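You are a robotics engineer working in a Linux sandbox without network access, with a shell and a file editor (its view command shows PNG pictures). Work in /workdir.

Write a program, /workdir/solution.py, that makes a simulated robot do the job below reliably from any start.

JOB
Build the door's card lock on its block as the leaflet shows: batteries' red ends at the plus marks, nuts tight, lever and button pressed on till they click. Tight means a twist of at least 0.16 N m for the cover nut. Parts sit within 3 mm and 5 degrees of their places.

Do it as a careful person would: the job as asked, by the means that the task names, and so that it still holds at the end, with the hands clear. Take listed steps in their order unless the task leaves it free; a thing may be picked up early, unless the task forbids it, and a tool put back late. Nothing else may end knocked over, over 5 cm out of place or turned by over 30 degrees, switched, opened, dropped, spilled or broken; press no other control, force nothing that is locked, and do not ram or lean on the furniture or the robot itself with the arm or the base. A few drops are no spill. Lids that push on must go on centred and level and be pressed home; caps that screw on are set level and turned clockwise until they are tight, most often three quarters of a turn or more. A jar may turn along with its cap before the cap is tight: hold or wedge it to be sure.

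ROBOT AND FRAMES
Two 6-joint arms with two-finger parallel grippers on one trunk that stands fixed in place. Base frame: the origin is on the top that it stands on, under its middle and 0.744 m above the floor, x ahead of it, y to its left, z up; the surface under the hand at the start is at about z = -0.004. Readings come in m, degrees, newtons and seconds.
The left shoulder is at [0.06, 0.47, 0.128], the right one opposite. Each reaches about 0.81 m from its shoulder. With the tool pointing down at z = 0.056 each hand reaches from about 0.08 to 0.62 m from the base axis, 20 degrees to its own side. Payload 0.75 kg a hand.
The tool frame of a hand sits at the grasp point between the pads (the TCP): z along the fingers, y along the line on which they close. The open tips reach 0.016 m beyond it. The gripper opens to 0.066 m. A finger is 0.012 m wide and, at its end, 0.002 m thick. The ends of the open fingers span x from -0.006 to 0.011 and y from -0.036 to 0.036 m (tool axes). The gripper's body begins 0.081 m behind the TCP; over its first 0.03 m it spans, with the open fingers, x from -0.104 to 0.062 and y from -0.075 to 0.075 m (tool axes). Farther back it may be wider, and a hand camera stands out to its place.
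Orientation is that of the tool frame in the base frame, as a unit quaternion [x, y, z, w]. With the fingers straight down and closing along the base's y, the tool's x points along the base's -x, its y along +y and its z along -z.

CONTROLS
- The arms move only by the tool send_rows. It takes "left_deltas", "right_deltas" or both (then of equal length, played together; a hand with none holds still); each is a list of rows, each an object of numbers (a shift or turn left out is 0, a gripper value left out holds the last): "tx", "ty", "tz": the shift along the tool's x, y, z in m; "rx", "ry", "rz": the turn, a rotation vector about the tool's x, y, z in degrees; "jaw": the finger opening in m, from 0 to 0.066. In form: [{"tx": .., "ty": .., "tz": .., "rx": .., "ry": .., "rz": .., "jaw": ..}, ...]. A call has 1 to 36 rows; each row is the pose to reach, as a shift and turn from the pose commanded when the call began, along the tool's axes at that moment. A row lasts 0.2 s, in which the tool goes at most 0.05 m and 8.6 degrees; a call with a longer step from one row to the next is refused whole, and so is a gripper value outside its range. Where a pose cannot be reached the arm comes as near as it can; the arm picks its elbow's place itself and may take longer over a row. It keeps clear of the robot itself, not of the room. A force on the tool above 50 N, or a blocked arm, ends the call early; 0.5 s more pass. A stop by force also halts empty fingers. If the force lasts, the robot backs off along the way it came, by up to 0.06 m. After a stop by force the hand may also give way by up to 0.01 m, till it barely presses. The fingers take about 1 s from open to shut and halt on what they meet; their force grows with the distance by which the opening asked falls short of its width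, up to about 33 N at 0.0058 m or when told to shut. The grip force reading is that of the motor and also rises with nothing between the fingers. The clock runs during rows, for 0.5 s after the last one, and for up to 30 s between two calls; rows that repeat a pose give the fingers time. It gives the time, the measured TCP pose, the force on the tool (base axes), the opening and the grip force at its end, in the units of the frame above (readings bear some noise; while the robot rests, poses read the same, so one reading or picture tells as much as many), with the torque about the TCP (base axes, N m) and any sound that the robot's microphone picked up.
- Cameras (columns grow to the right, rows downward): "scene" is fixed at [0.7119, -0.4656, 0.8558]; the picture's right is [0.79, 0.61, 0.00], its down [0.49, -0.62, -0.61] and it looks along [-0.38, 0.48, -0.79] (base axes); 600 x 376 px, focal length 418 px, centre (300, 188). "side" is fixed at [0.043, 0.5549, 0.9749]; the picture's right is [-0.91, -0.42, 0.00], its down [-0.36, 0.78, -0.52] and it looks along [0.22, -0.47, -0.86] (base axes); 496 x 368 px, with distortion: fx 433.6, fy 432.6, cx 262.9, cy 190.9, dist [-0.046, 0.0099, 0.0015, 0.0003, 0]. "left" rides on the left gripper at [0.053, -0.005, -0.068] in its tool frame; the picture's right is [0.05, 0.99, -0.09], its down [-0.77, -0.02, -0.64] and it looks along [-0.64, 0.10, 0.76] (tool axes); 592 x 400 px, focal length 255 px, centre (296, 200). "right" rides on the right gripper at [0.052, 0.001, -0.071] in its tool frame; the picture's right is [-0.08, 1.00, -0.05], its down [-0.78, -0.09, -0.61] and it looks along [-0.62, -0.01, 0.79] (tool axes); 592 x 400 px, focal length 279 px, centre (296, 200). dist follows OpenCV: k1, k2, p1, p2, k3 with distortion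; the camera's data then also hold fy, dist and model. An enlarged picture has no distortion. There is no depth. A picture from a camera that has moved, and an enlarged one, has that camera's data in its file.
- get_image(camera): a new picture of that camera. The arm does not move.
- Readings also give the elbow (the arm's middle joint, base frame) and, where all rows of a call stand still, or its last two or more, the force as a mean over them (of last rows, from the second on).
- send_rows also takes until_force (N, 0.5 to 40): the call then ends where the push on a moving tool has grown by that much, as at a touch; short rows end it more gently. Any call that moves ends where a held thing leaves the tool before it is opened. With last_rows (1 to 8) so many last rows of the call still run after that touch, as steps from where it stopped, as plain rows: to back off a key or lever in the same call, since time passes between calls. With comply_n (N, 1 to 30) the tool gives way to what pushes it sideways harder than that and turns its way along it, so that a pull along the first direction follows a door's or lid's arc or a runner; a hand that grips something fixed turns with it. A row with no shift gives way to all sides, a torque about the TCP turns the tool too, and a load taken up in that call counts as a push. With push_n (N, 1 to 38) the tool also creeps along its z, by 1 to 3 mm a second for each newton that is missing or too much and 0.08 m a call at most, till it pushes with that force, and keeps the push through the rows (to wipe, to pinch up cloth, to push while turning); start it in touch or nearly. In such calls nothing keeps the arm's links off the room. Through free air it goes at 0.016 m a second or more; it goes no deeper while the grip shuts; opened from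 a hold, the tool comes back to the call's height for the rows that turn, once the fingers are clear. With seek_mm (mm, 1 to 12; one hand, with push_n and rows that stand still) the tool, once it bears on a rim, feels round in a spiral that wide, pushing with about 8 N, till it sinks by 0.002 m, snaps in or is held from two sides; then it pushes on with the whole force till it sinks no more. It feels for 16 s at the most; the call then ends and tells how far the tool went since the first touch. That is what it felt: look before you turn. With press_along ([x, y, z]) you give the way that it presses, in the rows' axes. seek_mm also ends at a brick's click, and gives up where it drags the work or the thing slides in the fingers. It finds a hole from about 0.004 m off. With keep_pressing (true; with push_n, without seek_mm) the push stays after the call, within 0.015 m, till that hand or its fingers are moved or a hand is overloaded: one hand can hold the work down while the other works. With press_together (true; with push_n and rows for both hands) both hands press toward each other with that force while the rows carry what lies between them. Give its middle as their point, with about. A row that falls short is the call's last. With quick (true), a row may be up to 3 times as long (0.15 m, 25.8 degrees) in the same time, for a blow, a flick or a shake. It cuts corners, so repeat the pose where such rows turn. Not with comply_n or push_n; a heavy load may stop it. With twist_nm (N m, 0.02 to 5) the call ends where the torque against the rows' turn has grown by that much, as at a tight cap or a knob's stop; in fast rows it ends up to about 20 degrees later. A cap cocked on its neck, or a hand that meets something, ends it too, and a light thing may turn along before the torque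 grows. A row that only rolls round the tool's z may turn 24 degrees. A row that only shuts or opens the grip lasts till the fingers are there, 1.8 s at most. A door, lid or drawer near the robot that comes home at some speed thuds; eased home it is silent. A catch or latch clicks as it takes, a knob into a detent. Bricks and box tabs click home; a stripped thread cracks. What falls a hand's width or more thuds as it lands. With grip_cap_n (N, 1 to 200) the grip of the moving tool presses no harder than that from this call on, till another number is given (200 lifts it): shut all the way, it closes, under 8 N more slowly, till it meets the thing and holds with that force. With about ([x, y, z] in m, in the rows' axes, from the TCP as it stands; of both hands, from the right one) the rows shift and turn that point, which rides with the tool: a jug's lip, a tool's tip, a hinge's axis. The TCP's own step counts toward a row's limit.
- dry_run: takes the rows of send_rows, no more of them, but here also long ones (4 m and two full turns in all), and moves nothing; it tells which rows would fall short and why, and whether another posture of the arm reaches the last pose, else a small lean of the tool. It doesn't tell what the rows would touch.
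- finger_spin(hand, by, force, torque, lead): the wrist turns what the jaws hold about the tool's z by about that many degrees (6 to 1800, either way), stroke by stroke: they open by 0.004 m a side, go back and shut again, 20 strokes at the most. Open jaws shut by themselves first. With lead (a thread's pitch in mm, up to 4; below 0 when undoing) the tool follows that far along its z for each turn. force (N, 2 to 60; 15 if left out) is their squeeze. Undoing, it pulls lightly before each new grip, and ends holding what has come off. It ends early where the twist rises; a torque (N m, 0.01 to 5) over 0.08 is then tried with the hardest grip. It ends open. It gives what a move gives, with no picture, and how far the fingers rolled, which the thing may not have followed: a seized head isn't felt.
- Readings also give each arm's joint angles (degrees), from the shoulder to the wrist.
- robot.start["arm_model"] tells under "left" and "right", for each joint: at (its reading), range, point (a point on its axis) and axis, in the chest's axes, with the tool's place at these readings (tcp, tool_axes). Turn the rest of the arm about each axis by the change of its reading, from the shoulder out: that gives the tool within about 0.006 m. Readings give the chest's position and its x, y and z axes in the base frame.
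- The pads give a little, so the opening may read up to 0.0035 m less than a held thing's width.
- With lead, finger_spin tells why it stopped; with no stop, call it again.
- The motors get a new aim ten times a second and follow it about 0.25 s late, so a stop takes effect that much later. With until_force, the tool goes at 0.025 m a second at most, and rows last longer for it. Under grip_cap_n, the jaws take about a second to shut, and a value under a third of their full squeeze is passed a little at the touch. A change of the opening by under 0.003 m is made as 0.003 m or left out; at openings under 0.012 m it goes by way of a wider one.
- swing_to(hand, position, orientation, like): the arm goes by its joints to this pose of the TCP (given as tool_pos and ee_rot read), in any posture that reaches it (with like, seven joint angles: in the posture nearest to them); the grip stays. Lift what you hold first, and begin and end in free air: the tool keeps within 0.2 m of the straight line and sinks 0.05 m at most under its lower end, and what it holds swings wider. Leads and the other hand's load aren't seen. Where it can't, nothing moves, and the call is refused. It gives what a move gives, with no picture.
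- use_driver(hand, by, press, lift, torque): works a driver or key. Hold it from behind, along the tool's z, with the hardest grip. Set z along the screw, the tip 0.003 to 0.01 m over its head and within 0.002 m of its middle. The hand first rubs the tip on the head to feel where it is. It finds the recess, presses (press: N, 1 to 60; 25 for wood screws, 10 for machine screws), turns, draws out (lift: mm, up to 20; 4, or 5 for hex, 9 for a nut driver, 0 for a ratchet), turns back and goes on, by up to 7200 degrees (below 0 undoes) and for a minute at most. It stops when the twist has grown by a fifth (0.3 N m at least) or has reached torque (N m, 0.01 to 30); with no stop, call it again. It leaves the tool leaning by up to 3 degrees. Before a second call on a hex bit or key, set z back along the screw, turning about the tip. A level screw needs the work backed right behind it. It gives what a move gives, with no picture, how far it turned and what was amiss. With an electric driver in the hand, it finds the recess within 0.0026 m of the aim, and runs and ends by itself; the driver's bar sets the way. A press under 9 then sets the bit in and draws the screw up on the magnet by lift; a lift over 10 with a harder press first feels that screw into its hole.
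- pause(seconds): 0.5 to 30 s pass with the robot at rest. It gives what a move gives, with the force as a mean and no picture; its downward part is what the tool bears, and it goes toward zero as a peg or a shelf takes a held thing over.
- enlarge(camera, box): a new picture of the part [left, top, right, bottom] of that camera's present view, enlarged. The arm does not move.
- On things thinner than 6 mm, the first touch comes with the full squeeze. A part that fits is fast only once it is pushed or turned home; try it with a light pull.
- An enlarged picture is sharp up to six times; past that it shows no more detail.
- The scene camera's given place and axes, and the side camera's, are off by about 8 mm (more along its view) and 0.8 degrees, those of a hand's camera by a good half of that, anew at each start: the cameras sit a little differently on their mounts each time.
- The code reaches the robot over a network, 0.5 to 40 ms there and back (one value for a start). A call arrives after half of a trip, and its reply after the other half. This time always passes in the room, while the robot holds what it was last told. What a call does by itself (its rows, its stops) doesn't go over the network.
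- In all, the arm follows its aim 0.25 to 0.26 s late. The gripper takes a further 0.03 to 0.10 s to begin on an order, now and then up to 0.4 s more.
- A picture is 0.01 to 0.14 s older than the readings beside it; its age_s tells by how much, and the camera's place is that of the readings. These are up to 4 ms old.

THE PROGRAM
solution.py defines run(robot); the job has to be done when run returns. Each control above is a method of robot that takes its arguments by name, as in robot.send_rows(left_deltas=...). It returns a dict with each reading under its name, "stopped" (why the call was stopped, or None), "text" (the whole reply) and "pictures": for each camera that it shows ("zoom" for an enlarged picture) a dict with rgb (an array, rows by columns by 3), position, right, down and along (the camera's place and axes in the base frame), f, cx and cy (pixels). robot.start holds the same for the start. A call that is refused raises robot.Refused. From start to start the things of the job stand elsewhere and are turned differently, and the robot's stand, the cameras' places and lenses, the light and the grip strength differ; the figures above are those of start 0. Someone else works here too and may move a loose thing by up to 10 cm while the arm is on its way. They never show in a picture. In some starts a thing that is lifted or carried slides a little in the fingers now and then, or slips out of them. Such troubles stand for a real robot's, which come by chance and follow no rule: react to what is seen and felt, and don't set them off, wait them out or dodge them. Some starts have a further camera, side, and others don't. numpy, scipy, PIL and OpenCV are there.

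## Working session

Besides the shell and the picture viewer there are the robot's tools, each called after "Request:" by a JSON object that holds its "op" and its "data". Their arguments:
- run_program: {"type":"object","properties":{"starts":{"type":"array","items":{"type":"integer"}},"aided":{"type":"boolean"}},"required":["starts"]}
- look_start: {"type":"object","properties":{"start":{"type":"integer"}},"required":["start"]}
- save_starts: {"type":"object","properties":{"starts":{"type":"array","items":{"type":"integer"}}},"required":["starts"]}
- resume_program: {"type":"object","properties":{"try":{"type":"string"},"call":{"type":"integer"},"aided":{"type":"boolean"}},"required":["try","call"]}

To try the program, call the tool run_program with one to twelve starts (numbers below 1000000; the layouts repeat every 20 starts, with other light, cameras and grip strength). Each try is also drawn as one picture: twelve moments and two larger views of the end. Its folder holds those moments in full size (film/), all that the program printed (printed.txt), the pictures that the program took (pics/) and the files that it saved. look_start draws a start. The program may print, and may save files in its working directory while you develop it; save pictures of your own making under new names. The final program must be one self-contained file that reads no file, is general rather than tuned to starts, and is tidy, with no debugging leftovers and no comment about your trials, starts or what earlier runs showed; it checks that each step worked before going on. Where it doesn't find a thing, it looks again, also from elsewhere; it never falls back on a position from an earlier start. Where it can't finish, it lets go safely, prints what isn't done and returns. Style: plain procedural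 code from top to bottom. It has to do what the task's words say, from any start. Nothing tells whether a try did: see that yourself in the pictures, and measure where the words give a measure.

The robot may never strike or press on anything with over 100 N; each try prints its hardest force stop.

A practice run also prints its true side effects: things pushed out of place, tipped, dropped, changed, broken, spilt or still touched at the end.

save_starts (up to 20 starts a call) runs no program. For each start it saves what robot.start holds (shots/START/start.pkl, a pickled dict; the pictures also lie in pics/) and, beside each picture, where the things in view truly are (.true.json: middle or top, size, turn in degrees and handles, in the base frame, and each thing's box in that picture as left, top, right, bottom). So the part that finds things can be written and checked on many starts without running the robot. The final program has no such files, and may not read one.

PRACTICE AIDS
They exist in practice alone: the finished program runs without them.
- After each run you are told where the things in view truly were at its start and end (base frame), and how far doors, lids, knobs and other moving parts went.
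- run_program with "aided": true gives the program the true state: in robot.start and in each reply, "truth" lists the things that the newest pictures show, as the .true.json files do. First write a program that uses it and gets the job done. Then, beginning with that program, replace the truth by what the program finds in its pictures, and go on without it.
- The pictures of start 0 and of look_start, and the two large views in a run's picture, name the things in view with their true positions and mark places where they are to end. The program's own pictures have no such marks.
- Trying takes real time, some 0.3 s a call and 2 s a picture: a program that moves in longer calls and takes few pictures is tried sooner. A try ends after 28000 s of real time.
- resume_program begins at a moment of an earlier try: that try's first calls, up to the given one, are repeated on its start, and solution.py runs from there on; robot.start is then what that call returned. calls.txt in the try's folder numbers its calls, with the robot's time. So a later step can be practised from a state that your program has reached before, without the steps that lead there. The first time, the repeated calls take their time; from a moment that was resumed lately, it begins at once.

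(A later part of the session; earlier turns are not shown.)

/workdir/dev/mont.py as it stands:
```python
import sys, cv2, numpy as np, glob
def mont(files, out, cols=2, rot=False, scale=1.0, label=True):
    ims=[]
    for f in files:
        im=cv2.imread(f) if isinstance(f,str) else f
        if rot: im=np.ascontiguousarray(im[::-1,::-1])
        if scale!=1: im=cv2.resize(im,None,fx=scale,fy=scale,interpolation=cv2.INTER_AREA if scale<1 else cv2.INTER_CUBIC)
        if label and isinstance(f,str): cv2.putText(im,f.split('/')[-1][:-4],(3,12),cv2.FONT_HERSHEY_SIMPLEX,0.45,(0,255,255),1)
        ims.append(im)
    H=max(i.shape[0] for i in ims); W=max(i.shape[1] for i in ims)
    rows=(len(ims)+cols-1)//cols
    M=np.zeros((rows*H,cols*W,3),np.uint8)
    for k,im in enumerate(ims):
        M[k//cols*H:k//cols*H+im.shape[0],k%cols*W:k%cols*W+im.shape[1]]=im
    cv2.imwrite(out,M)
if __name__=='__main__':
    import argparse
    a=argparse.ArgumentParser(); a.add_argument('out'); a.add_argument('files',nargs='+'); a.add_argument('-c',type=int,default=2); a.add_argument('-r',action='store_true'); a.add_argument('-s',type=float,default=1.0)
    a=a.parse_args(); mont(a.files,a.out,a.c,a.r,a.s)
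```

Request:
{"op": "run_program", "data": {"starts": [144,145,146,147,148,149,150,153,155,158,160,164]}}

```text
start 144: the program ran to its end; ended at 1558 s after 952 calls; force stops 0; side effects: none; picture: runs/053_start144/film.png
truly, at the start (base frame, m): square spindle middle [0.466, 0.234, 0.043], turned -15.0 degrees; spring cassette middle [0.436, 0.4, 0.01], turned 122.0 degrees; clutch wheel middle [0.392, 0.27, 0.015], turned 34.0 degrees; bolt bush middle [0.364, -0.316, 0.016], turned -170.0 degrees; lock motor middle [0.205, 0.12, 0.02], turned -166.0 degrees; reader circuit middle [0.293, 0.372, 0.018], turned -52.0 degrees; battery holder middle [0.241, -0.355, 0.017], turned -127.0 degrees; lock battery middle [0.25, -0.288, 0.016], turned 154.0 degrees; lock battery middle [0.542, -0.245, 0.016], turned 174.0 degrees; lock battery middle [0.262, -0.238, 0.016], turned 36.0 degrees; lock cover middle [0.285, -0.016, 0.03], turned 93.0 degrees; cover nut middle [0.372, -0.365, 0.018], turned -133.0 degrees; cover nut middle [0.458, 0.307, 0.018], turned 153.0 degrees; bolt button middle [0.407, -0.425, 0.01], turned 6.0 degrees; lock lever middle [0.268, 0.24, 0.022], turned 75.0 degrees; lock block middle [0.43, -0.008, 0.052], turned -87.0 degrees
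truly, at the end (base frame, m): square spindle middle [0.428, 0.047, 0.069], turned -176.0 degrees; spring cassette middle [0.427, 0.047, 0.061], turned 2.0 degrees; clutch wheel middle [0.427, 0.047, 0.073], turned -176.0 degrees; bolt bush middle [0.425, 0.094, 0.062], turned -71.0 degrees; lock motor middle [0.43, 0.003, 0.066], turned -87.0 degrees; reader circuit middle [0.431, -0.031, 0.064], turned -87.0 degrees; battery holder middle [0.435, -0.094, 0.063], turned -87.0 degrees; lock battery middle [0.453, -0.094, 0.065], turned -87.0 degrees; lock battery middle [0.435, -0.094, 0.065], turned 93.0 degrees; lock battery middle [0.418, -0.095, 0.065], turned -87.0 degrees; lock cover middle [0.43, -0.007, 0.074], turned -87.0 degrees; cover nut middle [0.437, -0.144, 0.093], turned -63.0 degrees; cover nut middle [0.423, 0.128, 0.093], turned 171.0 degrees; bolt button middle [0.425, 0.094, 0.096], turned 30.0 degrees; lock lever middle [0.388, 0.044, 0.103], turned -86.0 degrees
The lock is built.

start 145: the program ran to its end; ended at 1458 s after 995 calls; force stops 0; side effects: none; picture: runs/053_start145/film.png
truly, at the start (base frame, m): square spindle middle [0.447, 0.348, 0.038], turned 7.0 degrees; spring cassette middle [0.399, 0.474, 0.01], turned -90.0 degrees; clutch wheel middle [0.35, 0.352, 0.01], turned -31.0 degrees; bolt bush middle [0.294, -0.179, 0.01], turned -94.0 degrees; lock motor middle [0.442, 0.389, 0.014], turned -136.0 degrees; reader circuit middle [0.204, 0.482, 0.012], turned 58.0 degrees; battery holder middle [0.243, -0.258, 0.011], turned -41.0 degrees; lock battery middle [0.216, -0.096, 0.01], turned 104.0 degrees; lock battery middle [0.225, -0.182, 0.01], turned 94.0 degrees; lock battery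 middle [0.475, -0.147, 0.01], turned 132.0 degrees; lock cover middle [0.232, 0.127, 0.025], turned 89.0 degrees; cover nut middle [0.475, 0.441, 0.012], turned 114.0 degrees; cover nut middle [0.267, -0.103, 0.012], turned 96.0 degrees; bolt button middle [0.314, -0.25, 0.015], turned -128.0 degrees; lock lever middle [0.186, 0.36, 0.013], turned -53.0 degrees; lock block middle [0.393, 0.109, 0.046], turned -91.0 degrees
truly, at the end (base frame, m): square spindle middle [0.394, 0.164, 0.064], turned -92.0 degrees; spring cassette middle [0.394, 0.164, 0.056], turned 179.0 degrees; clutch wheel middle [0.394, 0.164, 0.068], turned 87.0 degrees; bolt bush middle [0.395, 0.212, 0.056], turned -115.0 degrees; lock motor middle [0.394, 0.121, 0.06], turned 89.0 degrees; reader circuit middle [0.394, 0.085, 0.058], turned -91.0 degrees; battery holder middle [0.393, 0.023, 0.057], turned -91.0 degrees; lock battery middle [0.375, 0.023, 0.06], turned -91.0 degrees; lock battery middle [0.411, 0.022, 0.059], turned -91.0 degrees; lock battery middle [0.393, 0.022, 0.06], turned 89.0 degrees; lock cover middle [0.393, 0.11, 0.069], turned -91.0 degrees; cover nut middle [0.396, 0.245, 0.087], turned 116.0 degrees; cover nut middle [0.392, -0.027, 0.087], turned -74.0 degrees; bolt button middle [0.395, 0.211, 0.09], turned -29.0 degrees; lock lever middle [0.355, 0.165, 0.097], turned -91.0 degrees; lock block middle [0.394, 0.109, 0.046], turned -91.0 degrees
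The lock is built.

start 146: the program ran to its end; ended at 1251 s after 675 calls; force stops 6, the hardest at 76 N; side effects: wj lock base tipped; picture: runs/053_start146/film.png
truly, at the start (base frame, m): square spindle middle [0.424, 0.245, 0.042], turned -22.0 degrees; spring cassette middle [0.488, 0.381, 0.014], turned -26.0 degrees; clutch wheel middle [0.15, 0.048, 0.014], turned -68.0 degrees; bolt bush middle [0.411, 0.391, 0.015], turned -125.0 degrees; lock motor middle [0.267, 0.221, 0.019], turned 160.0 degrees; reader circuit middle [0.323, 0.359, 0.017], turned -38.0 degrees; battery holder middle [0.351, -0.418, 0.01], turned -31.0 degrees; lock battery middle [0.129, -0.179, 0.015], turned 122.0 degrees; lock battery middle [0.478, -0.336, 0.004], turned 21.0 degrees; lock battery middle [0.281, -0.265, 0.015], turned 146.0 degrees; lock cover middle [0.213, 0.019, 0.029], turned 86.0 degrees; cover nut middle [0.188, -0.226, 0.017], turned -101.0 degrees; cover nut middle [0.135, -0.304, 0.017], turned -46.0 degrees; bolt button middle [0.238, -0.404, 0.01], turned -36.0 degrees; lock lever middle [0.185, 0.314, 0.021], turned 59.0 degrees; lock block middle [0.358, 0.009, 0.051], turned -94.0 degrees
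truly, at the end (base frame, m): square spindle middle [0.25, 0.156, 0.045], turned -8.0 degrees; spring cassette middle [0.211, 0.162, 0.023], turned 171.0 degrees; clutch wheel middle [0.189, 0.165, 0.014], turned -13.0 degrees; bolt bush middle [0.197, 0.208, 0.015], turned 31.0 degrees; lock motor middle [0.225, 0.074, 0.019], turned -106.0 degrees; reader circuit middle [0.219, 0.049, 0.019], turned -110.0 degrees; battery holder middle [0.214, 0.003, 0.022], turned -108.0 degrees; lock battery middle [0.231, -0.002, 0.02], turned -108.0 degrees; lock battery middle [0.197, 0.009, 0.02], turned -108.0 degrees; lock battery middle [0.214, 0.003, 0.02], turned 71.0 degrees; lock cover middle [0.115, 0.061, 0.037], turned -106.0 degrees; cover nut middle [0.191, -0.226, 0.017], turned -101.0 degrees; cover nut middle [0.135, -0.304, 0.017], turned -46.0 degrees; bolt button middle [0.238, -0.404, 0.01], turned -36.0 degrees; lock lever middle [0.185, 0.314, 0.021], turned 59.0 degrees; lock block middle [0.272, 0.096, 0.063], turned -98.0 degrees
Once more: the cover won't go into its place.
Once more: the cover won't go into its place.
Once more: the cover won't go into its place.
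Once more: the hand met something on its way.
Once more: the cover is not where it was.
Stopped because the lock can't be made out.  Not fitted: cover, nut, nut, lever, button.

start 147: the program ran to its end; ended at 1374 s after 788 calls; force stops 0; side effects: none; picture: runs/053_start147/film.png
truly, at the start (base frame, m): square spindle middle [0.408, 0.261, 0.041], turned -76.0 degrees; spring cassette middle [0.396, 0.409, 0.013], turned -23.0 degrees; clutch wheel middle [0.348, 0.243, 0.013], turned 64.0 degrees; bolt bush middle [0.475, 0.368, 0.013], turned 82.0 degrees; lock motor middle [0.291, 0.207, 0.017], turned 172.0 degrees; reader circuit middle [0.237, 0.415, 0.014], turned 10.0 degrees; battery holder middle [0.333, -0.389, 0.011], turned 66.0 degrees; lock battery middle [0.166, -0.17, 0.014], turned -45.0 degrees; lock battery middle [0.22, -0.177, 0.014], turned -65.0 degrees; lock battery middle [0.098, -0.053, 0.003], turned -95.0 degrees; lock cover middle [0.25, 0.02, 0.028], turned 93.0 degrees; cover nut middle [0.291, -0.155, 0.015], turned -120.0 degrees; cover nut middle [0.187, -0.339, 0.015], turned 10.0 degrees; bolt button middle [0.359, -0.31, 0.018], turned -30.0 degrees; lock lever middle [0.17, 0.271, 0.023], turned 169.0 degrees; lock block middle [0.382, 0.02, 0.049], turned -90.0 degrees
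truly, at the end (base frame, m): square spindle middle [0.381, 0.076, 0.067], turned -1.0 degrees; spring cassette middle [0.381, 0.076, 0.059], turned 0.0 degrees; clutch wheel middle [0.381, 0.076, 0.071], turned -2.0 degrees; bolt bush middle [0.381, 0.123, 0.059], turned -173.0 degrees; lock motor middle [0.381, 0.033, 0.063], turned -90.0 degrees; reader circuit middle [0.381, -0.003, 0.061], turned -90.0 degrees; battery holder middle [0.382, -0.067, 0.06], turned -90.0 degrees; lock battery middle [0.381, -0.068, 0.063], turned 90.0 degrees; lock battery middle [0.399, -0.067, 0.063], turned -90.0 degrees; lock battery middle [0.364, -0.067, 0.063], turned -89.0 degrees; lock cover middle [0.382, 0.022, 0.072], turned -90.0 degrees; cover nut middle [0.381, 0.157, 0.09], turned 146.0 degrees; cover nut middle [0.382, -0.115, 0.09], turned -95.0 degrees; bolt button middle [0.381, 0.123, 0.094], turned 140.0 degrees; lock lever middle [0.342, 0.075, 0.1], turned -90.0 degrees
The lock is built.

start 148: the program ran to its end; ended at 1432 s after 818 calls; force stops 0; side effects: none; picture: runs/053_start148/film.png
truly, at the start (base frame, m): square spindle middle [0.452, 0.278, 0.038], turned -93.0 degrees; spring cassette middle [0.496, 0.417, 0.01], turned -135.0 degrees; clutch wheel middle [0.276, 0.306, 0.01], turned 127.0 degrees; bolt bush middle [0.182, 0.243, 0.01], turned -139.0 degrees; lock motor middle [0.177, 0.183, 0.014], turned -111.0 degrees; reader circuit middle [0.408, 0.379, 0.012], turned -123.0 degrees; battery holder middle [0.393, -0.294, 0.011], turned -117.0 degrees; lock battery middle [0.474, -0.269, 0.011], turned -104.0 degrees; lock battery middle [0.206, -0.153, 0.011], turned 49.0 degrees; lock battery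 middle [0.403, -0.2, 0.011], turned -68.0 degrees; lock cover middle [0.26, 0.036, 0.025], turned 86.0 degrees; cover nut middle [0.296, -0.219, 0.012], turned -41.0 degrees; cover nut middle [0.299, -0.279, 0.012], turned 153.0 degrees; bolt button middle [0.309, -0.371, 0.004], turned 34.0 degrees; lock lever middle [0.229, 0.313, 0.022], turned 177.0 degrees; lock block middle [0.391, 0.041, 0.046], turned -93.0 degrees
truly, at the end (base frame, m): square spindle middle [0.393, 0.096, 0.064], turned 177.0 degrees; spring cassette middle [0.393, 0.096, 0.056], turned 88.0 degrees; clutch wheel middle [0.393, 0.096, 0.068], turned 174.0 degrees; bolt bush middle [0.395, 0.143, 0.056], turned 131.0 degrees; lock motor middle [0.391, 0.052, 0.06], turned -93.0 degrees; reader circuit middle [0.389, 0.017, 0.058], turned -93.0 degrees; battery holder middle [0.387, -0.046, 0.057], turned -93.0 degrees; lock battery middle [0.405, -0.047, 0.06], turned -93.0 degrees; lock battery middle [0.37, -0.044, 0.06], turned -93.0 degrees; lock battery middle [0.387, -0.045, 0.06], turned 87.0 degrees; lock cover middle [0.39, 0.041, 0.069], turned -93.0 degrees; cover nut middle [0.397, 0.177, 0.087], turned -45.0 degrees; cover nut middle [0.384, -0.095, 0.087], turned 44.0 degrees; bolt button middle [0.395, 0.143, 0.091], turned -59.0 degrees; lock lever middle [0.354, 0.097, 0.097], turned -92.0 degrees; door lock work board middle [0.331, 0.044, 0.009], turned -93.0 degrees
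The lock is built.

start 149: the program ran to its end; ended at 1537 s after 965 calls; force stops 0; side effects: none; picture: runs/053_start149/film.png
truly, at the start (base frame, m): square spindle middle [0.467, 0.308, 0.041], turned 20.0 degrees; spring cassette middle [0.418, 0.448, 0.013], turned -69.0 degrees; clutch wheel middle [0.42, 0.322, 0.013], turned 23.0 degrees; bolt bush middle [0.302, -0.198, 0.014], turned 135.0 degrees; lock motor middle [0.322, 0.277, 0.018], turned -156.0 degrees; reader circuit middle [0.301, 0.367, 0.016], turned 110.0 degrees; battery holder middle [0.414, -0.24, 0.015], turned 3.0 degrees; lock battery middle [0.51, -0.086, 0.014], turned 96.0 degrees; lock battery middle [0.608, -0.2, 0.003], turned -85.0 degrees; lock battery middle [0.36, -0.137, 0.014], turned 151.0 degrees; lock cover middle [0.254, -0.062, 0.028], turned 84.0 degrees; cover nut middle [0.323, 0.451, 0.016], turned 77.0 degrees; cover nut middle [0.322, -0.234, 0.016], turned -130.0 degrees; bolt button middle [0.365, -0.313, 0.019], turned 125.0 degrees; lock lever middle [0.245, 0.179, 0.02], turned 94.0 degrees; lock block middle [0.424, 0.067, 0.05], turned -88.0 degrees
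truly, at the end (base frame, m): square spindle middle [0.42, 0.123, 0.067], turned -89.0 degrees; spring cassette middle [0.421, 0.123, 0.059], turned -89.0 degrees; clutch wheel middle [0.42, 0.123, 0.071], turned -89.0 degrees; bolt bush middle [0.42, 0.169, 0.06], turned 81.0 degrees; lock motor middle [0.422, 0.079, 0.064], turned -88.0 degrees; reader circuit middle [0.424, 0.042, 0.062], turned -89.0 degrees; battery holder middle [0.397, -0.02, 0.061], turned -89.0 degrees; lock battery middle [0.379, -0.02, 0.069], turned -89.0 degrees; lock battery middle [0.414, -0.019, 0.064], turned -88.0 degrees; lock battery middle [0.397, -0.019, 0.063], turned 91.0 degrees; lock cover middle [0.253, -0.03, 0.028], turned -88.0 degrees; cover nut middle [0.324, 0.451, 0.016], turned 77.0 degrees; cover nut middle [0.323, -0.235, 0.016], turned -130.0 degrees; bolt button middle [0.365, -0.313, 0.019], turned 125.0 degrees; lock lever middle [0.245, 0.179, 0.02], turned 94.0 degrees; door lock work board middle [0.364, 0.065, 0.013], turned -88.0 degrees
Once more: the battery does not sit as it should.
Once more: the cover won't go into its place.
Once more: the cover won't go into its place.
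Once more: the cover won't go into its place.
Once more: the cover won't go into its place.
Once more: the lock can't be made out.
Stopped because the cover won't go into its place.  Not fitted: cover, nut, nut, lever, button.

start 150: the program ran to its end; ended at 1453 s after 834 calls; force stops 0; side effects: none; picture: runs/053_start150/film.png
truly, at the start (base frame, m): square spindle middle [0.473, 0.269, 0.044], turned 165.0 degrees; spring cassette middle [0.485, 0.414, 0.016], turned -139.0 degrees; clutch wheel middle [0.369, 0.249, 0.016], turned -95.0 degrees; bolt bush middle [0.184, 0.269, 0.005], turned -51.0 degrees; lock motor middle [0.297, 0.278, 0.02], turned -139.0 degrees; reader circuit middle [0.383, 0.426, 0.015], turned -147.0 degrees; battery holder middle [0.48, -0.377, 0.014], turned 57.0 degrees; lock battery middle [0.288, -0.271, 0.017], turned -128.0 degrees; lock battery middle [0.506, -0.218, 0.017], turned 22.0 degrees; lock battery middle [0.419, -0.24, 0.017], turned -39.0 degrees; lock cover middle [0.304, 0.045, 0.031], turned -77.0 degrees; cover nut middle [0.355, -0.176, 0.018], turned -74.0 degrees; cover nut middle [0.31, -0.328, 0.018], turned -51.0 degrees; bolt button middle [0.36, -0.312, 0.021], turned -105.0 degrees; lock lever middle [0.243, 0.301, 0.028], turned -178.0 degrees; lock block middle [0.433, 0.027, 0.052], turned -88.0 degrees
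truly, at the end (base frame, m): square spindle middle [0.431, 0.082, 0.07], turned -179.0 degrees; spring cassette middle [0.431, 0.082, 0.062], turned -89.0 degrees; clutch wheel middle [0.431, 0.082, 0.074], turned 90.0 degrees; bolt bush middle [0.429, 0.129, 0.062], turned 56.0 degrees; lock motor middle [0.433, 0.038, 0.066], turned -88.0 degrees; reader circuit middle [0.433, 0.003, 0.064], turned -88.0 degrees; battery holder middle [0.437, -0.06, 0.063], turned -88.0 degrees; lock battery middle [0.455, -0.058, 0.066], turned -87.0 degrees; lock battery middle [0.42, -0.06, 0.066], turned -88.0 degrees; lock battery middle [0.437, -0.059, 0.066], turned 93.0 degrees; lock cover middle [0.433, 0.027, 0.075], turned -87.0 degrees; cover nut middle [0.428, 0.163, 0.093], turned -67.0 degrees; cover nut middle [0.439, -0.109, 0.093], turned -164.0 degrees; bolt button middle [0.429, 0.129, 0.097], turned -148.0 degrees; lock lever middle [0.392, 0.08, 0.103], turned -88.0 degrees
The lock is built.

start 153: the program ran to its end; ended at 1444 s after 879 calls; force stops 0; side effects: none; picture: runs/053_start153/film.png
truly, at the start (base frame, m): square spindle middle [0.501, 0.265, 0.043], turned -169.0 degrees; spring cassette middle [0.273, 0.42, 0.015], turned 1.0 degrees; clutch wheel middle [0.453, 0.289, 0.015], turned 86.0 degrees; bolt bush middle [0.483, 0.404, 0.016], turned -114.0 degrees; lock motor middle [0.547, 0.274, 0.02], turned 100.0 degrees; reader circuit middle [0.348, 0.428, 0.018], turned 21.0 degrees; battery holder middle [0.432, -0.335, 0.017], turned -163.0 degrees; lock battery middle [0.334, -0.215, 0.016], turned -173.0 degrees; lock battery middle [0.193, -0.134, 0.016], turned 170.0 degrees; lock battery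 middle [0.241, -0.183, 0.016], turned 85.0 degrees; lock cover middle [0.23, 0.044, 0.03], turned -100.0 degrees; cover nut middle [0.254, -0.241, 0.018], turned -90.0 degrees; cover nut middle [0.285, -0.275, 0.018], turned -106.0 degrees; bolt button middle [0.337, -0.32, 0.021], turned 169.0 degrees; lock lever middle [0.262, 0.331, 0.022], turned 96.0 degrees; lock block middle [0.424, 0.032, 0.052], turned -97.0 degrees
truly, at the end (base frame, m): square spindle middle [0.431, 0.086, 0.069], turned -7.0 degrees; spring cassette middle [0.431, 0.086, 0.061], turned 173.0 degrees; clutch wheel middle [0.431, 0.086, 0.073], turned 81.0 degrees; bolt bush middle [0.437, 0.133, 0.062], turned 149.0 degrees; lock motor middle [0.426, 0.043, 0.066], turned 83.0 degrees; reader circuit middle [0.422, 0.007, 0.064], turned -97.0 degrees; battery holder middle [0.414, -0.055, 0.063], turned -97.0 degrees; lock battery middle [0.431, -0.057, 0.065], turned -97.0 degrees; lock battery middle [0.397, -0.052, 0.065], turned -97.0 degrees; lock battery middle [0.414, -0.054, 0.065], turned 83.0 degrees; lock cover middle [0.424, 0.032, 0.074], turned -97.0 degrees; cover nut middle [0.44, 0.167, 0.093], turned -167.0 degrees; cover nut middle [0.408, -0.103, 0.093], turned 127.0 degrees; bolt button middle [0.436, 0.133, 0.096], turned -106.0 degrees; lock lever middle [0.392, 0.091, 0.103], turned -96.0 degrees; door lock work board middle [0.365, 0.039, 0.015], turned -97.0 degrees
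Once more: the holder is not where it was.
The lock is built.

start 155: the program ran to its end; ended at 1408 s after 850 calls; force stops 0; side effects: none; picture: runs/053_start155/film.png
truly, at the start (base frame, m): square spindle middle [0.425, 0.21, 0.038], turned -91.0 degrees; spring cassette middle [0.396, 0.268, 0.01], turned 136.0 degrees; clutch wheel middle [0.3, 0.091, 0.01], turned 67.0 degrees; bolt bush middle [0.292, 0.322, 0.01], turned -175.0 degrees; lock motor middle [0.221, 0.138, 0.014], turned 175.0 degrees; reader circuit middle [0.416, 0.345, 0.012], turned 177.0 degrees; battery holder middle [0.335, -0.453, 0.007], turned -41.0 degrees; lock battery middle [0.47, -0.273, 0.011], turned -85.0 degrees; lock battery middle [0.42, -0.278, 0.011], turned -85.0 degrees; lock battery middle [0.508, -0.223, 0.011], turned 86.0 degrees; lock cover middle [0.239, -0.079, 0.025], turned 85.0 degrees; cover nut middle [0.29, -0.282, 0.012], turned 130.0 degrees; cover nut middle [0.253, -0.415, 0.012], turned 67.0 degrees; bolt button middle [0.324, -0.339, 0.015], turned 28.0 degrees; lock lever middle [0.168, 0.24, 0.022], turned 164.0 degrees; lock block middle [0.398, -0.034, 0.046], turned -85.0 degrees
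truly, at the end (base frame, m): square spindle middle [0.393, 0.02, 0.064], turned 92.0 degrees; spring cassette middle [0.393, 0.02, 0.056], turned 179.0 degrees; clutch wheel middle [0.393, 0.02, 0.068], turned 2.0 degrees; bolt bush middle [0.389, 0.067, 0.056], turned -112.0 degrees; lock motor middle [0.396, -0.022, 0.06], turned -85.0 degrees; reader circuit middle [0.4, -0.058, 0.058], turned -85.0 degrees; battery holder middle [0.406, -0.121, 0.057], turned -85.0 degrees; lock battery middle [0.406, -0.121, 0.06], turned 96.0 degrees; lock battery middle [0.424, -0.12, 0.06], turned -85.0 degrees; lock battery middle [0.388, -0.124, 0.06], turned -84.0 degrees; lock cover middle [0.398, -0.034, 0.069], turned -85.0 degrees; cover nut middle [0.386, 0.101, 0.087], turned 55.0 degrees; cover nut middle [0.41, -0.17, 0.087], turned 86.0 degrees; bolt button middle [0.389, 0.067, 0.091], turned 109.0 degrees; lock lever middle [0.354, 0.017, 0.097], turned -85.0 degrees; door lock work board middle [0.338, -0.04, 0.009], turned -85.0 degrees
The lock is built.

start 158: the program ran to its end; ended at 1472 s after 914 calls; force stops 0; side effects: none; picture: runs/053_start158/film.png
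truly, at the start (base frame, m): square spindle middle [0.433, 0.197, 0.039], turned 78.0 degrees; spring cassette middle [0.358, 0.326, 0.011], turned 27.0 degrees; clutch wheel middle [0.315, 0.178, 0.011], turned -52.0 degrees; bolt bush middle [0.35, -0.311, 0.011], turned -110.0 degrees; lock motor middle [0.288, 0.215, 0.015], turned -65.0 degrees; reader circuit middle [0.453, 0.34, 0.013], turned -154.0 degrees; battery holder middle [0.385, -0.395, 0.012], turned 3.0 degrees; lock battery middle [0.546, -0.3, 0.009], turned 12.0 degrees; lock battery middle [0.24, -0.355, 0.011], turned 176.0 degrees; lock battery middle [0.505, -0.168, 0.011], turned 77.0 degrees; lock cover middle [0.3, -0.074, 0.026], turned -85.0 degrees; cover nut middle [0.258, 0.329, 0.013], turned -20.0 degrees; cover nut middle [0.289, -0.39, 0.013], turned 162.0 degrees; bolt button middle [0.417, -0.459, 0.005], turned 127.0 degrees; lock lever middle [0.177, 0.145, 0.017], turned 174.0 degrees; lock block middle [0.408, -0.047, 0.047], turned -84.0 degrees
truly, at the end (base frame, m): square spindle middle [0.402, 0.008, 0.065], turned -85.0 degrees; spring cassette middle [0.402, 0.009, 0.057], turned 5.0 degrees; clutch wheel middle [0.402, 0.009, 0.069], turned -176.0 degrees; bolt bush middle [0.397, 0.055, 0.057], turned -134.0 degrees; lock motor middle [0.407, -0.035, 0.061], turned -84.0 degrees; reader circuit middle [0.41, -0.071, 0.059], turned -84.0 degrees; battery holder middle [0.417, -0.133, 0.058], turned -84.0 degrees; lock battery middle [0.417, -0.133, 0.06], turned 96.0 degrees; lock battery middle [0.435, -0.132, 0.06], turned -84.0 degrees; lock battery middle [0.399, -0.134, 0.06], turned -84.0 degrees; lock cover middle [0.408, -0.046, 0.069], turned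 -84.0 degrees; cover nut middle [0.394, 0.089, 0.088], turned -112.0 degrees; cover nut middle [0.422, -0.182, 0.088], turned 124.0 degrees; bolt button middle [0.397, 0.055, 0.091], turned 134.0 degrees; lock lever middle [0.363, 0.004, 0.098], turned -84.0 degrees; door lock work board middle [0.348, -0.053, 0.01], turned -84.0 degrees
The lock is built.

start 160: the program ran to its end; ended at 1466 s after 851 calls; force stops 0; side effects: none; picture: runs/053_start160/film.png
truly, at the start (base frame, m): square spindle middle [0.427, 0.303, 0.041], turned -14.0 degrees; spring cassette middle [0.4, 0.454, 0.008], turned -47.0 degrees; clutch wheel middle [0.473, 0.341, 0.013], turned -128.0 degrees; bolt bush middle [0.455, 0.377, 0.013], turned 87.0 degrees; lock motor middle [0.33, 0.246, 0.017], turned -178.0 degrees; reader circuit middle [0.218, 0.402, 0.015], turned -77.0 degrees; battery holder middle [0.241, -0.255, 0.014], turned -178.0 degrees; lock battery middle [0.501, -0.234, 0.013], turned 60.0 degrees; lock battery middle [0.326, -0.142, 0.013], turned 176.0 degrees; lock battery middle [0.205, -0.038, 0.013], turned -137.0 degrees; lock cover middle [0.277, 0.041, 0.028], turned 98.0 degrees; cover nut middle [0.321, -0.198, 0.015], turned -21.0 degrees; cover nut middle [0.333, -0.373, 0.005], turned -3.0 degrees; bolt button middle [0.386, -0.377, 0.007], turned 86.0 degrees; lock lever middle [0.169, 0.267, 0.016], turned -59.0 degrees; lock block middle [0.412, 0.048, 0.049], turned -87.0 degrees
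truly, at the end (base frame, m): square spindle middle [0.409, 0.103, 0.067], turned -177.0 degrees; spring cassette middle [0.409, 0.103, 0.059], turned -86.0 degrees; clutch wheel middle [0.408, 0.103, 0.071], turned -89.0 degrees; bolt bush middle [0.406, 0.15, 0.059], turned 58.0 degrees; lock motor middle [0.412, 0.059, 0.063], turned -87.0 degrees; reader circuit middle [0.413, 0.024, 0.061], turned -87.0 degrees; battery holder middle [0.418, -0.038, 0.06], turned -87.0 degrees; lock battery middle [0.436, -0.038, 0.063], turned -87.0 degrees; lock battery middle [0.418, -0.038, 0.063], turned 94.0 degrees; lock battery middle [0.4, -0.04, 0.062], turned -87.0 degrees; lock cover middle [0.411, 0.049, 0.072], turned -87.0 degrees; cover nut middle [0.42, -0.088, 0.09], turned -128.0 degrees; cover nut middle [0.404, 0.184, 0.09], turned -57.0 degrees; bolt button middle [0.406, 0.15, 0.093], turned -165.0 degrees; lock lever middle [0.369, 0.101, 0.1], turned -87.0 degrees; lock block middle [0.412, 0.048, 0.049], turned -87.0 degrees
Once more: the motor is not where it was.
The lock is built.

start 164: the program ran to its end; ended at 1526 s after 884 calls; force stops 0; side effects: none; picture: runs/053_start164/film.png
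truly, at the start (base frame, m): square spindle middle [0.466, 0.234, 0.043], turned -15.0 degrees; spring cassette middle [0.436, 0.4, 0.01], turned 122.0 degrees; clutch wheel middle [0.393, 0.27, 0.015], turned 34.0 degrees; bolt bush middle [0.364, -0.316, 0.016], turned -170.0 degrees; lock motor middle [0.205, 0.12, 0.02], turned -166.0 degrees; reader circuit middle [0.293, 0.372, 0.018], turned -52.0 degrees; battery holder middle [0.241, -0.355, 0.017], turned -127.0 degrees; lock battery middle [0.25, -0.288, 0.016], turned 154.0 degrees; lock battery middle [0.542, -0.245, 0.016], turned 174.0 degrees; lock battery middle [0.262, -0.238, 0.016], turned 36.0 degrees; lock cover middle [0.285, -0.016, 0.03], turned 93.0 degrees; cover nut middle [0.372, -0.365, 0.018], turned -133.0 degrees; cover nut middle [0.458, 0.307, 0.018], turned 153.0 degrees; bolt button middle [0.407, -0.425, 0.01], turned 6.0 degrees; lock lever middle [0.268, 0.24, 0.022], turned 75.0 degrees; lock block middle [0.43, -0.008, 0.052], turned -87.0 degrees
truly, at the end (base frame, m): square spindle middle [0.425, 0.047, 0.069], turned 3.0 degrees; spring cassette middle [0.425, 0.047, 0.061], turned 3.0 degrees; clutch wheel middle [0.425, 0.047, 0.073], turned -177.0 degrees; bolt bush middle [0.423, 0.094, 0.062], turned -72.0 degrees; lock motor middle [0.428, 0.004, 0.066], turned 93.0 degrees; reader circuit middle [0.43, -0.032, 0.064], turned -87.0 degrees; battery holder middle [0.434, -0.094, 0.063], turned -87.0 degrees; lock battery middle [0.452, -0.094, 0.065], turned -87.0 degrees; lock battery middle [0.434, -0.095, 0.065], turned 94.0 degrees; lock battery middle [0.417, -0.095, 0.065], turned -87.0 degrees; lock cover middle [0.429, -0.007, 0.074], turned -87.0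 degrees; cover nut middle [0.437, -0.144, 0.093], turned 15.0 degrees; cover nut middle [0.42, 0.128, 0.093], turned 22.0 degrees; bolt button middle [0.422, 0.094, 0.096], turned 114.0 degrees; lock lever middle [0.386, 0.045, 0.103], turned -87.0 degrees
Once more: the cover is not where it was.
Once more: the button won't go into its place.
The lock is built.
```

```bash
cd /workdir; n=$(grep -n "STEP 10" runs/053_start146/log.txt | head -1 | cut -d: -f1); sed -n "$n,+75p" runs/053_start146/log.txt | cut -c1-170; grep -n "TROUBLE\|STEP\|passed its\|heard" runs/053_start146/log.txt | tail -24 | cut -c1-170
```

```text
[397 704s] STEP 10 cover cpu 70
[397 704s] plan cover left w 36.00000000000001 tilt -16 direct q [ 72.  40.  62.  -4.  94. -20.] cpu 0.2
[398 710s]   travel right err [ 1.1  -0.03  1.54 -0.1  -0.13  0.01] q [ 13. -23. 116.  -2.  89. -12.] took 7
[399 716s]   travel left err [ 1.05 -1.36  0.13 -0.12 -0.    0.14] q [ 72.  39.  56.  -4. 102. -20.] took 5
[400 716s]  measure cover True share 0.52 moved [ -0.27  -5.98  -1.42   0.33   0.07 179.82] tilt 0.0 rest -0.5
[400 716s] plan cover left w 36.00000000000001 tilt -16 direct q [ 67.  21.  96.  11.  51. 149.] cpu 0.2
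[401 724s]   travel left err [-2.33  0.34  0.43 -0.13  0.43  0.21] q [ 67.  18.  92.  10.  59. 151.] took 8
[402 724s]  measure cover True share 0.56 moved [-0.11 -0.23  0.29 -0.01 -0.    0.17] tilt 0.0 rest -0.2
[403 726s]   glide err [ 1.28 -0.76  1.68 -0.18  0.05 -0.18] F [ 0.6 -0.7  3.9] z 73.7
[404 726s]  measure cover True share 0.51 moved [ 0.19  0.27  0.13 -0.   -0.   -0.06] tilt 0.0 rest -0.1
[405 728s]   glide err [-0.41  0.94  0.2  -0.12 -0.03  0.03] F [1.1 0.1 2.3] z 55.7
[406 730s]   glide err [-0.22  1.03 -0.72  0.12 -0.05  0.1 ] F [-1.7  1.3  1.3] z 54.8
[407 731s]   glide err [-0.22  1.03 -0.72  0.12 -0.05  0.1 ] F [-1.9  4.   0.8] z 54.8
[408 733s]   glide err [-0.12  0.52 -0.53  0.21 -0.01  0.1 ] F [-3.3  7.8  0. ] z 55.0
[409 734s]   jaw 0.0 -> 35.6 tips -14.7 F [-2.   5.1  0. ]
[410 736s]   feel  err [ 1.3  -0.5   2.45 -0.11 -0.41 -0.03] F [ 1.  -1.5 -8.7] z 69.4
[411 738s]   glide err [ 1.28 -0.49  2.38 -0.38 -0.61 -0.06] F [ 0.5 -2.4 -8.6] z 105.4
[412 738s]  held share 0.45/0.46 open 35.6 moved [-0.37 -0.05  0.1   0.2  -0.1   0.04]
[413 741s]   travel left err [-0.8   0.46 -0.29  0.12 -0.22  0.17] q [ 60.  20.  74.  10.  75. 145.] took 3
[414 741s]  held share 0.44/0.45 open 35.6 moved [-0.08 -0.04  0.06  0.09  0.01  0.02]
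[414 741s]  lock share 0.40/0.42 trim [-0.98  0.3   2.25  0.05  0.15 -0.4 ]
[415 745s]   glide err [ 0.1   0.24  0.16 -0.21 -0.04 -0.09] F [-9.2 11.  -7.7] z 171.5
[416 748s]   glide err [ 0.38 -1.53  0.71 -0.22 -0.06 -0.11] F [0.1 0.  1. ] z 132.1
[417 748s]  held share 0.43/0.43 open 35.6 moved [-0.05  0.1  -0.1  -0.07 -0.17 -0.08]
[417 748s]  lock share 0.37/0.00 trim [ 0.26 -0.02  0.08 -0.   -0.01  0.02]
[418 750s]   glide err [ 0.   -0.27  1.6  -0.1  -0.07  0.05] F [ 10.8 -13.9  -2.2] z 129.7
[419 753s]   glide err [-0.12 -0.24 -0.52  0.08  0.07  0.22] F [ 1.3 -0.5 -0.1] z 125.1
[420 754s]   feel  err [ 0.64 -1.88  4.12 -0.47 -0.12  0.15] F [ 1.6 -3.   6.9] z 120.4
[421 757s]   glide err [-0.16 -0.56  1.55 -0.35  0.27 -0.32] F [ 1.5 -2.  -7.9] z 132.8
[422 757s]  held share 0.30/0.46 open 35.6 moved [-1.7  -0.08 -0.7   0.07 -2.77  0.06]
[422 757s]  lock share 0.74/0.00 trim [ 0.24 -0.02  0.08 -0.   -0.01  0.01]
[423 759s]   glide err [ 0.5   0.2   0.77  0.2  -0.21  0.06] F [  9.6 -13.8  -2.7] z 128.5
[424 760s]   glide err [-0.39  0.99  0.05 -0.23 -0.   -0.14] F [ 10.6 -12.7  -3. ] z 125.4
[425 763s]   feel  err [ 0.89 -0.78  7.29 -0.63 -0.14  0.02] F [ 0.5 -0.1  7. ] z 123.2
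[426 765s]   glide err [ 0.03  0.41  1.29  0.1  -0.36 -0.19] F [ 2.5 -2.8 -8.4] z 132.2
[427 765s]  held share 0.44/0.44 open 35.6 moved [-0.06  0.02 -0.01 -0.01 -0.09 -0.02]
[427 765s]  lock share 0.66/0.00 trim [ 0.07 -0.    0.02 -0.   -0.    0.01]
[428 767s]   glide err [-0.53 -0.96  0.05 -0.05  0.36  0.63] F [ 0.8 -1.5  0.6] z 127.8
[429 768s]   glide err [ 0.48  0.09 -0.58 -0.11  0.21 -0.09] F [ 0.8 -0.8  0.3] z 124.8
[430 770s]   feel  err [ 2.14 -0.79  4.89 -0.25 -0.17  0.24] F [ 3.7 -2.8  9.2] z 120.8
[431 772s]   glide err [ 0.76  0.15 -0.51  0.14 -0.02  0.36] F [-8.1 10.2 -5.4] z 130.4
[432 772s]  held share 0.36/0.45 open 35.6 moved [-1.14  0.04 -0.58 -0.04 -1.97 -0.04]
[432 772s]  lock share 0.74/0.00 trim [ 0.   -0.    0.   -0.    0.    0.01]
[433 775s]   glide err [-0.71 -0.26  0.46  0.04  0.26 -0.11] F [  9.7 -11.8  -2.4] z 127.9
[434 776s]   glide err [ 0.78  0.87  0.13  0.04 -0.17  0.18] F [ 10.4 -12.9  -2.4] z 125.2
[435 778s]   feel  err [ 1.14 -0.36  4.98 -0.47 -0.41  0.22] F [-7.5  8.6  3.5] z 120.7
[436 780s]   glide err [-0.17 -0.28  4.94 -0.29 -0.06  0.01] F [ 0.4 -0.9 -8. ] z 135.6
[437 780s]  held share 0.36/0.45 open 35.6 moved [-0.79 -0.02 -0.52  0.03 -2.13  0.  ]
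[437 780s]  lock share 0.69/0.00 trim [-0.03  0.   -0.01 -0.    0.    0.01]
[438 783s]   glide err [-0.15 -0.72 -1.17  0.25  0.01 -0.1 ] F [ 10.  -12.9  -3.4] z 126.0
[439 784s]   glide err [-0.05 -0.49 -0.06  0.13 -0.06 -0.18] F [ 10.3 -12.3  -2.5] z 124.7
[440 787s]   feel  err [ 0.81 -1.47  3.61 -0.65 -0.28  0.28] F [ 2.2 -3.1  8.8] z 119.0
[441 788s]   glide err [ 0.1   0.55 -2.94 -0.17 -0.03  0.27] F [-7.3  8.  -6. ] z 127.4
[442 788s]  held share 0.26/0.44 open 35.6 moved [-1.95  0.03 -1.26  0.03 -3.69 -0.07]
[442 788s]  lock share 0.44/0.00 trim [ 0.12 -0.01 -0.1   0.   -0.    0.01]
[443 791s]   glide err [ 0.56  0.33 -0.38 -0.08  0.07  0.01] F [ 10.6 -11.   -2.3] z 126.1
[444 792s]   glide err [ 0.86  0.24  1.85 -0.21 -0.07  0.08] F [ 10.5 -10.6  -3.6] z 126.0
[445 795s]   feel  err [ 1.92 -1.06  4.77 -0.61 -0.2   0.36] F [ 3.  -0.9  6.7] z 119.5
[446 797s]   glide err [-0.34 -2.9   4.43 -0.64 -0.53 -0.25] F [ 6.6 -4.7 -6.6] z 134.1
[447 797s]  held share 0.31/0.48 open 35.6 moved [-1.41 -0.04 -0.88  0.02 -2.55  0.05]
[447 797s]  lock share 0.81/0.00 trim [ 0.04 -0.    0.01 -0.   -0.    0.  ]
[448 799s]   glide err [-1.24  0.52 -1.7   0.37  0.15  0.02] F [  9.8 -11.   -3.6] z 124.5
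[449 801s]   glide err [-0.53  0.14  1.31  0.1  -0.13 -0.28] F [ 7.3 -9.1 -3.6] z 125.1
[450 803s]   feel  err [ 2.14 -1.53  6.77 -0.76 -0.36  0.57] F [0.3 0.9 7.9] z 121.1
[451 805s]   glide err [-0.95  0.59 -1.49  0.09  0.4   0.12] F [-7.2  8.4 -5.2] z 127.9
[452 805s]  held share 0.47/0.47 open 35.6 moved [-0.5   0.05 -0.02 -0.01 -0.51 -0.04]
[452 805s]  lock share 0.83/0.00 trim [-0.03  0.   -0.01 -0.    0.    0.  ]
[453 808s]   glide err [-0.14 -0.17 -3.35  0.18 -0.04 -0.01] F [ 1.4 -1.9 -0.1] z 123.0
[454 809s]   glide err [-0.23  0.21 -2.41 -0.09  0.31  0.21] F [ 1.4 -1.5  0.2] z 121.5
[455 811s]   feel  err [ 1.15 -1.84  7.05 -0.75 -0.03  0.43] F [1.2 0.9 5.5] z 121.6
[455 811s] TROUBLE the cover won't go into its place ['do_step', 'bring', 'insert', 'enter']
[456 812s]   jaw 0.0 -> 35.6 tips 52.9 F [0.7 1.  5. ]
[457 815s]   feel  err [-1.07 -0.59  2.2  -0.    0.05 -0.1 ] F [ 1.4 -1.6 -8.1] z 168.8
[458 820s]   travel left err [-0.73 -2.44  0.59 -0.27  0.13  0.1 ] q [ 63.  17. 101.  26.  41. 135.] took 5
[459 820s]  held share 0.47/0.47 open 35.6 moved [-0.19 -0.   -0.06 -0.03 -0.28  0.  ]
[460 822s]   glide err [ 0.42  0.7  -0.36  0.25  0.07 -0.01] F [ 1.3 -0.5  0.8] z 59.2
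132:[166 327s] STEP 4 motor cpu 44
161:[192 369s] STEP 5 circuit cpu 47
189:[222 411s] STEP 6 holder cpu 50
219:[248 455s] STEP 7 battery cpu 54
274:[299 540s] STEP 8 battery cpu 59
329:[350 625s] STEP 9 battery cpu 64
380:[397 704s] STEP 10 cover cpu 70
450:[455 811s] TROUBLE the cover won't go into its place ['do_step', 'bring', 'insert', 'enter']
462:[467 832s] STEP 10 cover cpu 79
525:[519 917s] TROUBLE the cover won't go into its place ['do_step', 'bring', 'insert', 'enter']
537:[531 939s] STEP 10 cover cpu 89
614:[598 1060s]    reply send_rows {} stopped in row 11 (left hand): the force on the tool passed its limit at 50 N (the readings are from after the stop); the commanded 
631:[611 1083s] TROUBLE the cover won't go into its place ['do_step', 'bring', 'insert', 'enter']
636:[616 1094s]    reply send_rows {} stopped in row 7 (left hand): the force on the tool passed its limit at 50 N (the readings are from after the stop); the commanded p
644:[623 1108s] STEP 10 cover cpu 98
646:[625 1111s]    reply send_rows {} stopped in row 6 (left hand): the force on the tool passed its limit at 52 N (the readings are from after the stop); the commanded p
647:[625 1111s] TROUBLE the hand met something on its way ['do_step', 'bring', 'take_hold', 'take_turn', 'park', 'travel']
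650:[627 1115s] STEP 10 cover cpu 98
652:[628 1116s]    reply swing_to {'hand': 'left', 'position': [0.2138359134143372, 0.058322869800723404, 0.03467325983759004], 'like': [60.269356821935965, 9.80040793046
657:[632 1129s] TROUBLE the cover is not where it was ['do_step', 'bring', 'take_hold']
660:[634 1134s] STEP 10 cover cpu 99
684:[661 1218s] TROUBLE the lock can't be made out ['do_step', 'bring', 'insert', 'come_over']
689:[666 1228s]    reply send_rows {} stopped in row 7 (right hand): the force on the tool passed its limit at 62 N (the readings are from after the stop); the commanded 
691:[667 1234s]    reply send_rows {} stopped in row 28 (right hand): the force on the tool passed its limit at 56 N (the readings are from after the stop); the commanded
```

```bash
cd /workdir && rm -f v/a.png; d=runs/053_start146; python3 dev/mont.py v/a.png $d/o0397_c_b*.jpg $d/o0400_m* $d/o0402_m* $d/o0404_m* $d/o0414_h* $d/o0417_h* $d/o0422_h* $d/o0427_h* $d/o0452_h* -c 3 -s 0.8; sed -n 462,690p $d/log.txt | grep "plan\|measure\|jaw\|STEP\|reply\|TROUB" | cut -c1-170
```

```text
[467 832s] STEP 10 cover cpu 79
[467 832s] plan cover left w 36.00000000000001 tilt -16 direct q [ 66.  24.  91.  10.  53. 149.] cpu 0.2
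[469 834s]  measure cover True share 0.56 moved [-1.06 -0.52 -0.36  0.   -0.01 -0.14] tilt 0.0 rest -0.4
[471 837s]  measure cover True share 0.43 moved [-0.22  0.59  0.09 -0.01  0.    0.12] tilt 0.0 rest -0.3
[473 841s]   jaw 0.0 -> 35.6 tips -15.0 F [ 0.2 -0.7  6. ]
[519 917s] TROUBLE the cover won't go into its place ['do_step', 'bring', 'insert', 'enter']
[520 918s]   jaw 0.0 -> 35.6 tips 50.6 F [ 1.8 -2.7  5.6]
[527 933s]   jaw 41.0 -> 40.5 tips -15.6 F [-1.   2.3  0.2]
[531 939s] STEP 10 cover cpu 89
[531 939s] plan cover left w 36.00000000000001 tilt 16 direct q [ 67.  25.  89.  10.  54. -31.] cpu 0.1
[533 946s]  measure cover True share 0.43 moved [-0.29  0.11 -0.47  0.01 -0.01 -0.17] tilt 0.0 rest -0.5
[535 949s]  measure cover True share 0.42 moved [ 0.13  0.37  0.    0.02  0.   -0.11] tilt 0.0 rest -0.5
[537 952s]   jaw 0.0 -> 35.6 tips -14.8 F [1.5 1.4 6.1]
[598 1060s]    reply send_rows {} stopped in row 11 (left hand): the force on the tool passed its limit at 50 N (the readings are from after the stop); the commanded pose
[611 1083s] TROUBLE the cover won't go into its place ['do_step', 'bring', 'insert', 'enter']
[612 1084s]   jaw 0.0 -> 35.6 tips 48.2 F [-1.   4.1 21.7]
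[616 1094s]    reply send_rows {} stopped in row 7 (left hand): the force on the tool passed its limit at 50 N (the readings are from after the stop); the commanded pose 
[619 1103s]   jaw 41.0 -> 40.8 tips 15.1 F [ 2.4 -4.  -4.3]
[623 1108s] STEP 10 cover cpu 98
[623 1108s] plan cover right w 36.00000000000001 tilt -16 direct q [ 68.  23.  94.   5.  51. 153.] cpu 0.1
[625 1111s]    reply send_rows {} stopped in row 6 (left hand): the force on the tool passed its limit at 52 N (the readings are from after the stop); the commanded pose 
[625 1111s] TROUBLE the hand met something on its way ['do_step', 'bring', 'take_hold', 'take_turn', 'park', 'travel']
[626 1112s]   jaw 40.5 -> 40.5 tips -0.7 F [-0.8  0.5  2.2]
[627 1115s] STEP 10 cover cpu 98
[627 1115s] plan cover right w 36.00000000000001 tilt -16 direct q [ 68.  23.  94.   5.  51. 153.] cpu 0.1
[628 1116s]    reply swing_to {'hand': 'left', 'position': [0.2138359134143372, 0.058322869800723404, 0.03467325983759004], 'like': [60.269356821935965, 9.80040793046515,
[630 1124s]   jaw 49.0 -> 48.9 tips 142.1 F [-0.6 -0.5 -0.1]
[632 1129s]  measure cover False share 0.00 moved [0. 0. 0. 0. 0. 0.] tilt 0.0 rest 0.0
[632 1129s] TROUBLE the cover is not where it was ['do_step', 'bring', 'take_hold']
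[633 1131s]   jaw 48.9 -> 48.6 tips 56.6 F [ -0.8 -13.7  20.2]
[634 1134s] STEP 10 cover cpu 99
[645 1190s] plan cover right w 36.00000000000001 tilt -16 direct q [ 76.  28.  85.  -4.  86. -11.] cpu 0.1
[646 1192s]   jaw 49.0 -> 48.9 tips 167.4 F [-2.2 -4.6 -4.2]
[648 1195s]  measure cover True share 0.76 moved [ 0.85 -0.11 -0.54 -0.03  0.11 -0.12] tilt 0.1 rest -0.8
[650 1197s]  measure cover True share 0.69 moved [ 0.39  0.05  0.02 -0.01  0.    0.06] tilt 0.1 rest -0.8
[655 1205s]   jaw 0.0 -> 35.6 tips -10.3 F [0.6 5.4 0.1]
[661 1218s] TROUBLE the lock can't be made out ['do_step', 'bring', 'insert', 'come_over']
[662 1219s]   jaw 0.0 -> 35.6 tips 104.7 F [-4.5 -7.8 -4.3]
[666 1228s]    reply send_rows {} stopped in row 7 (right hand): the force on the tool passed its limit at 62 N (the readings are from after the stop); the commanded pose
```

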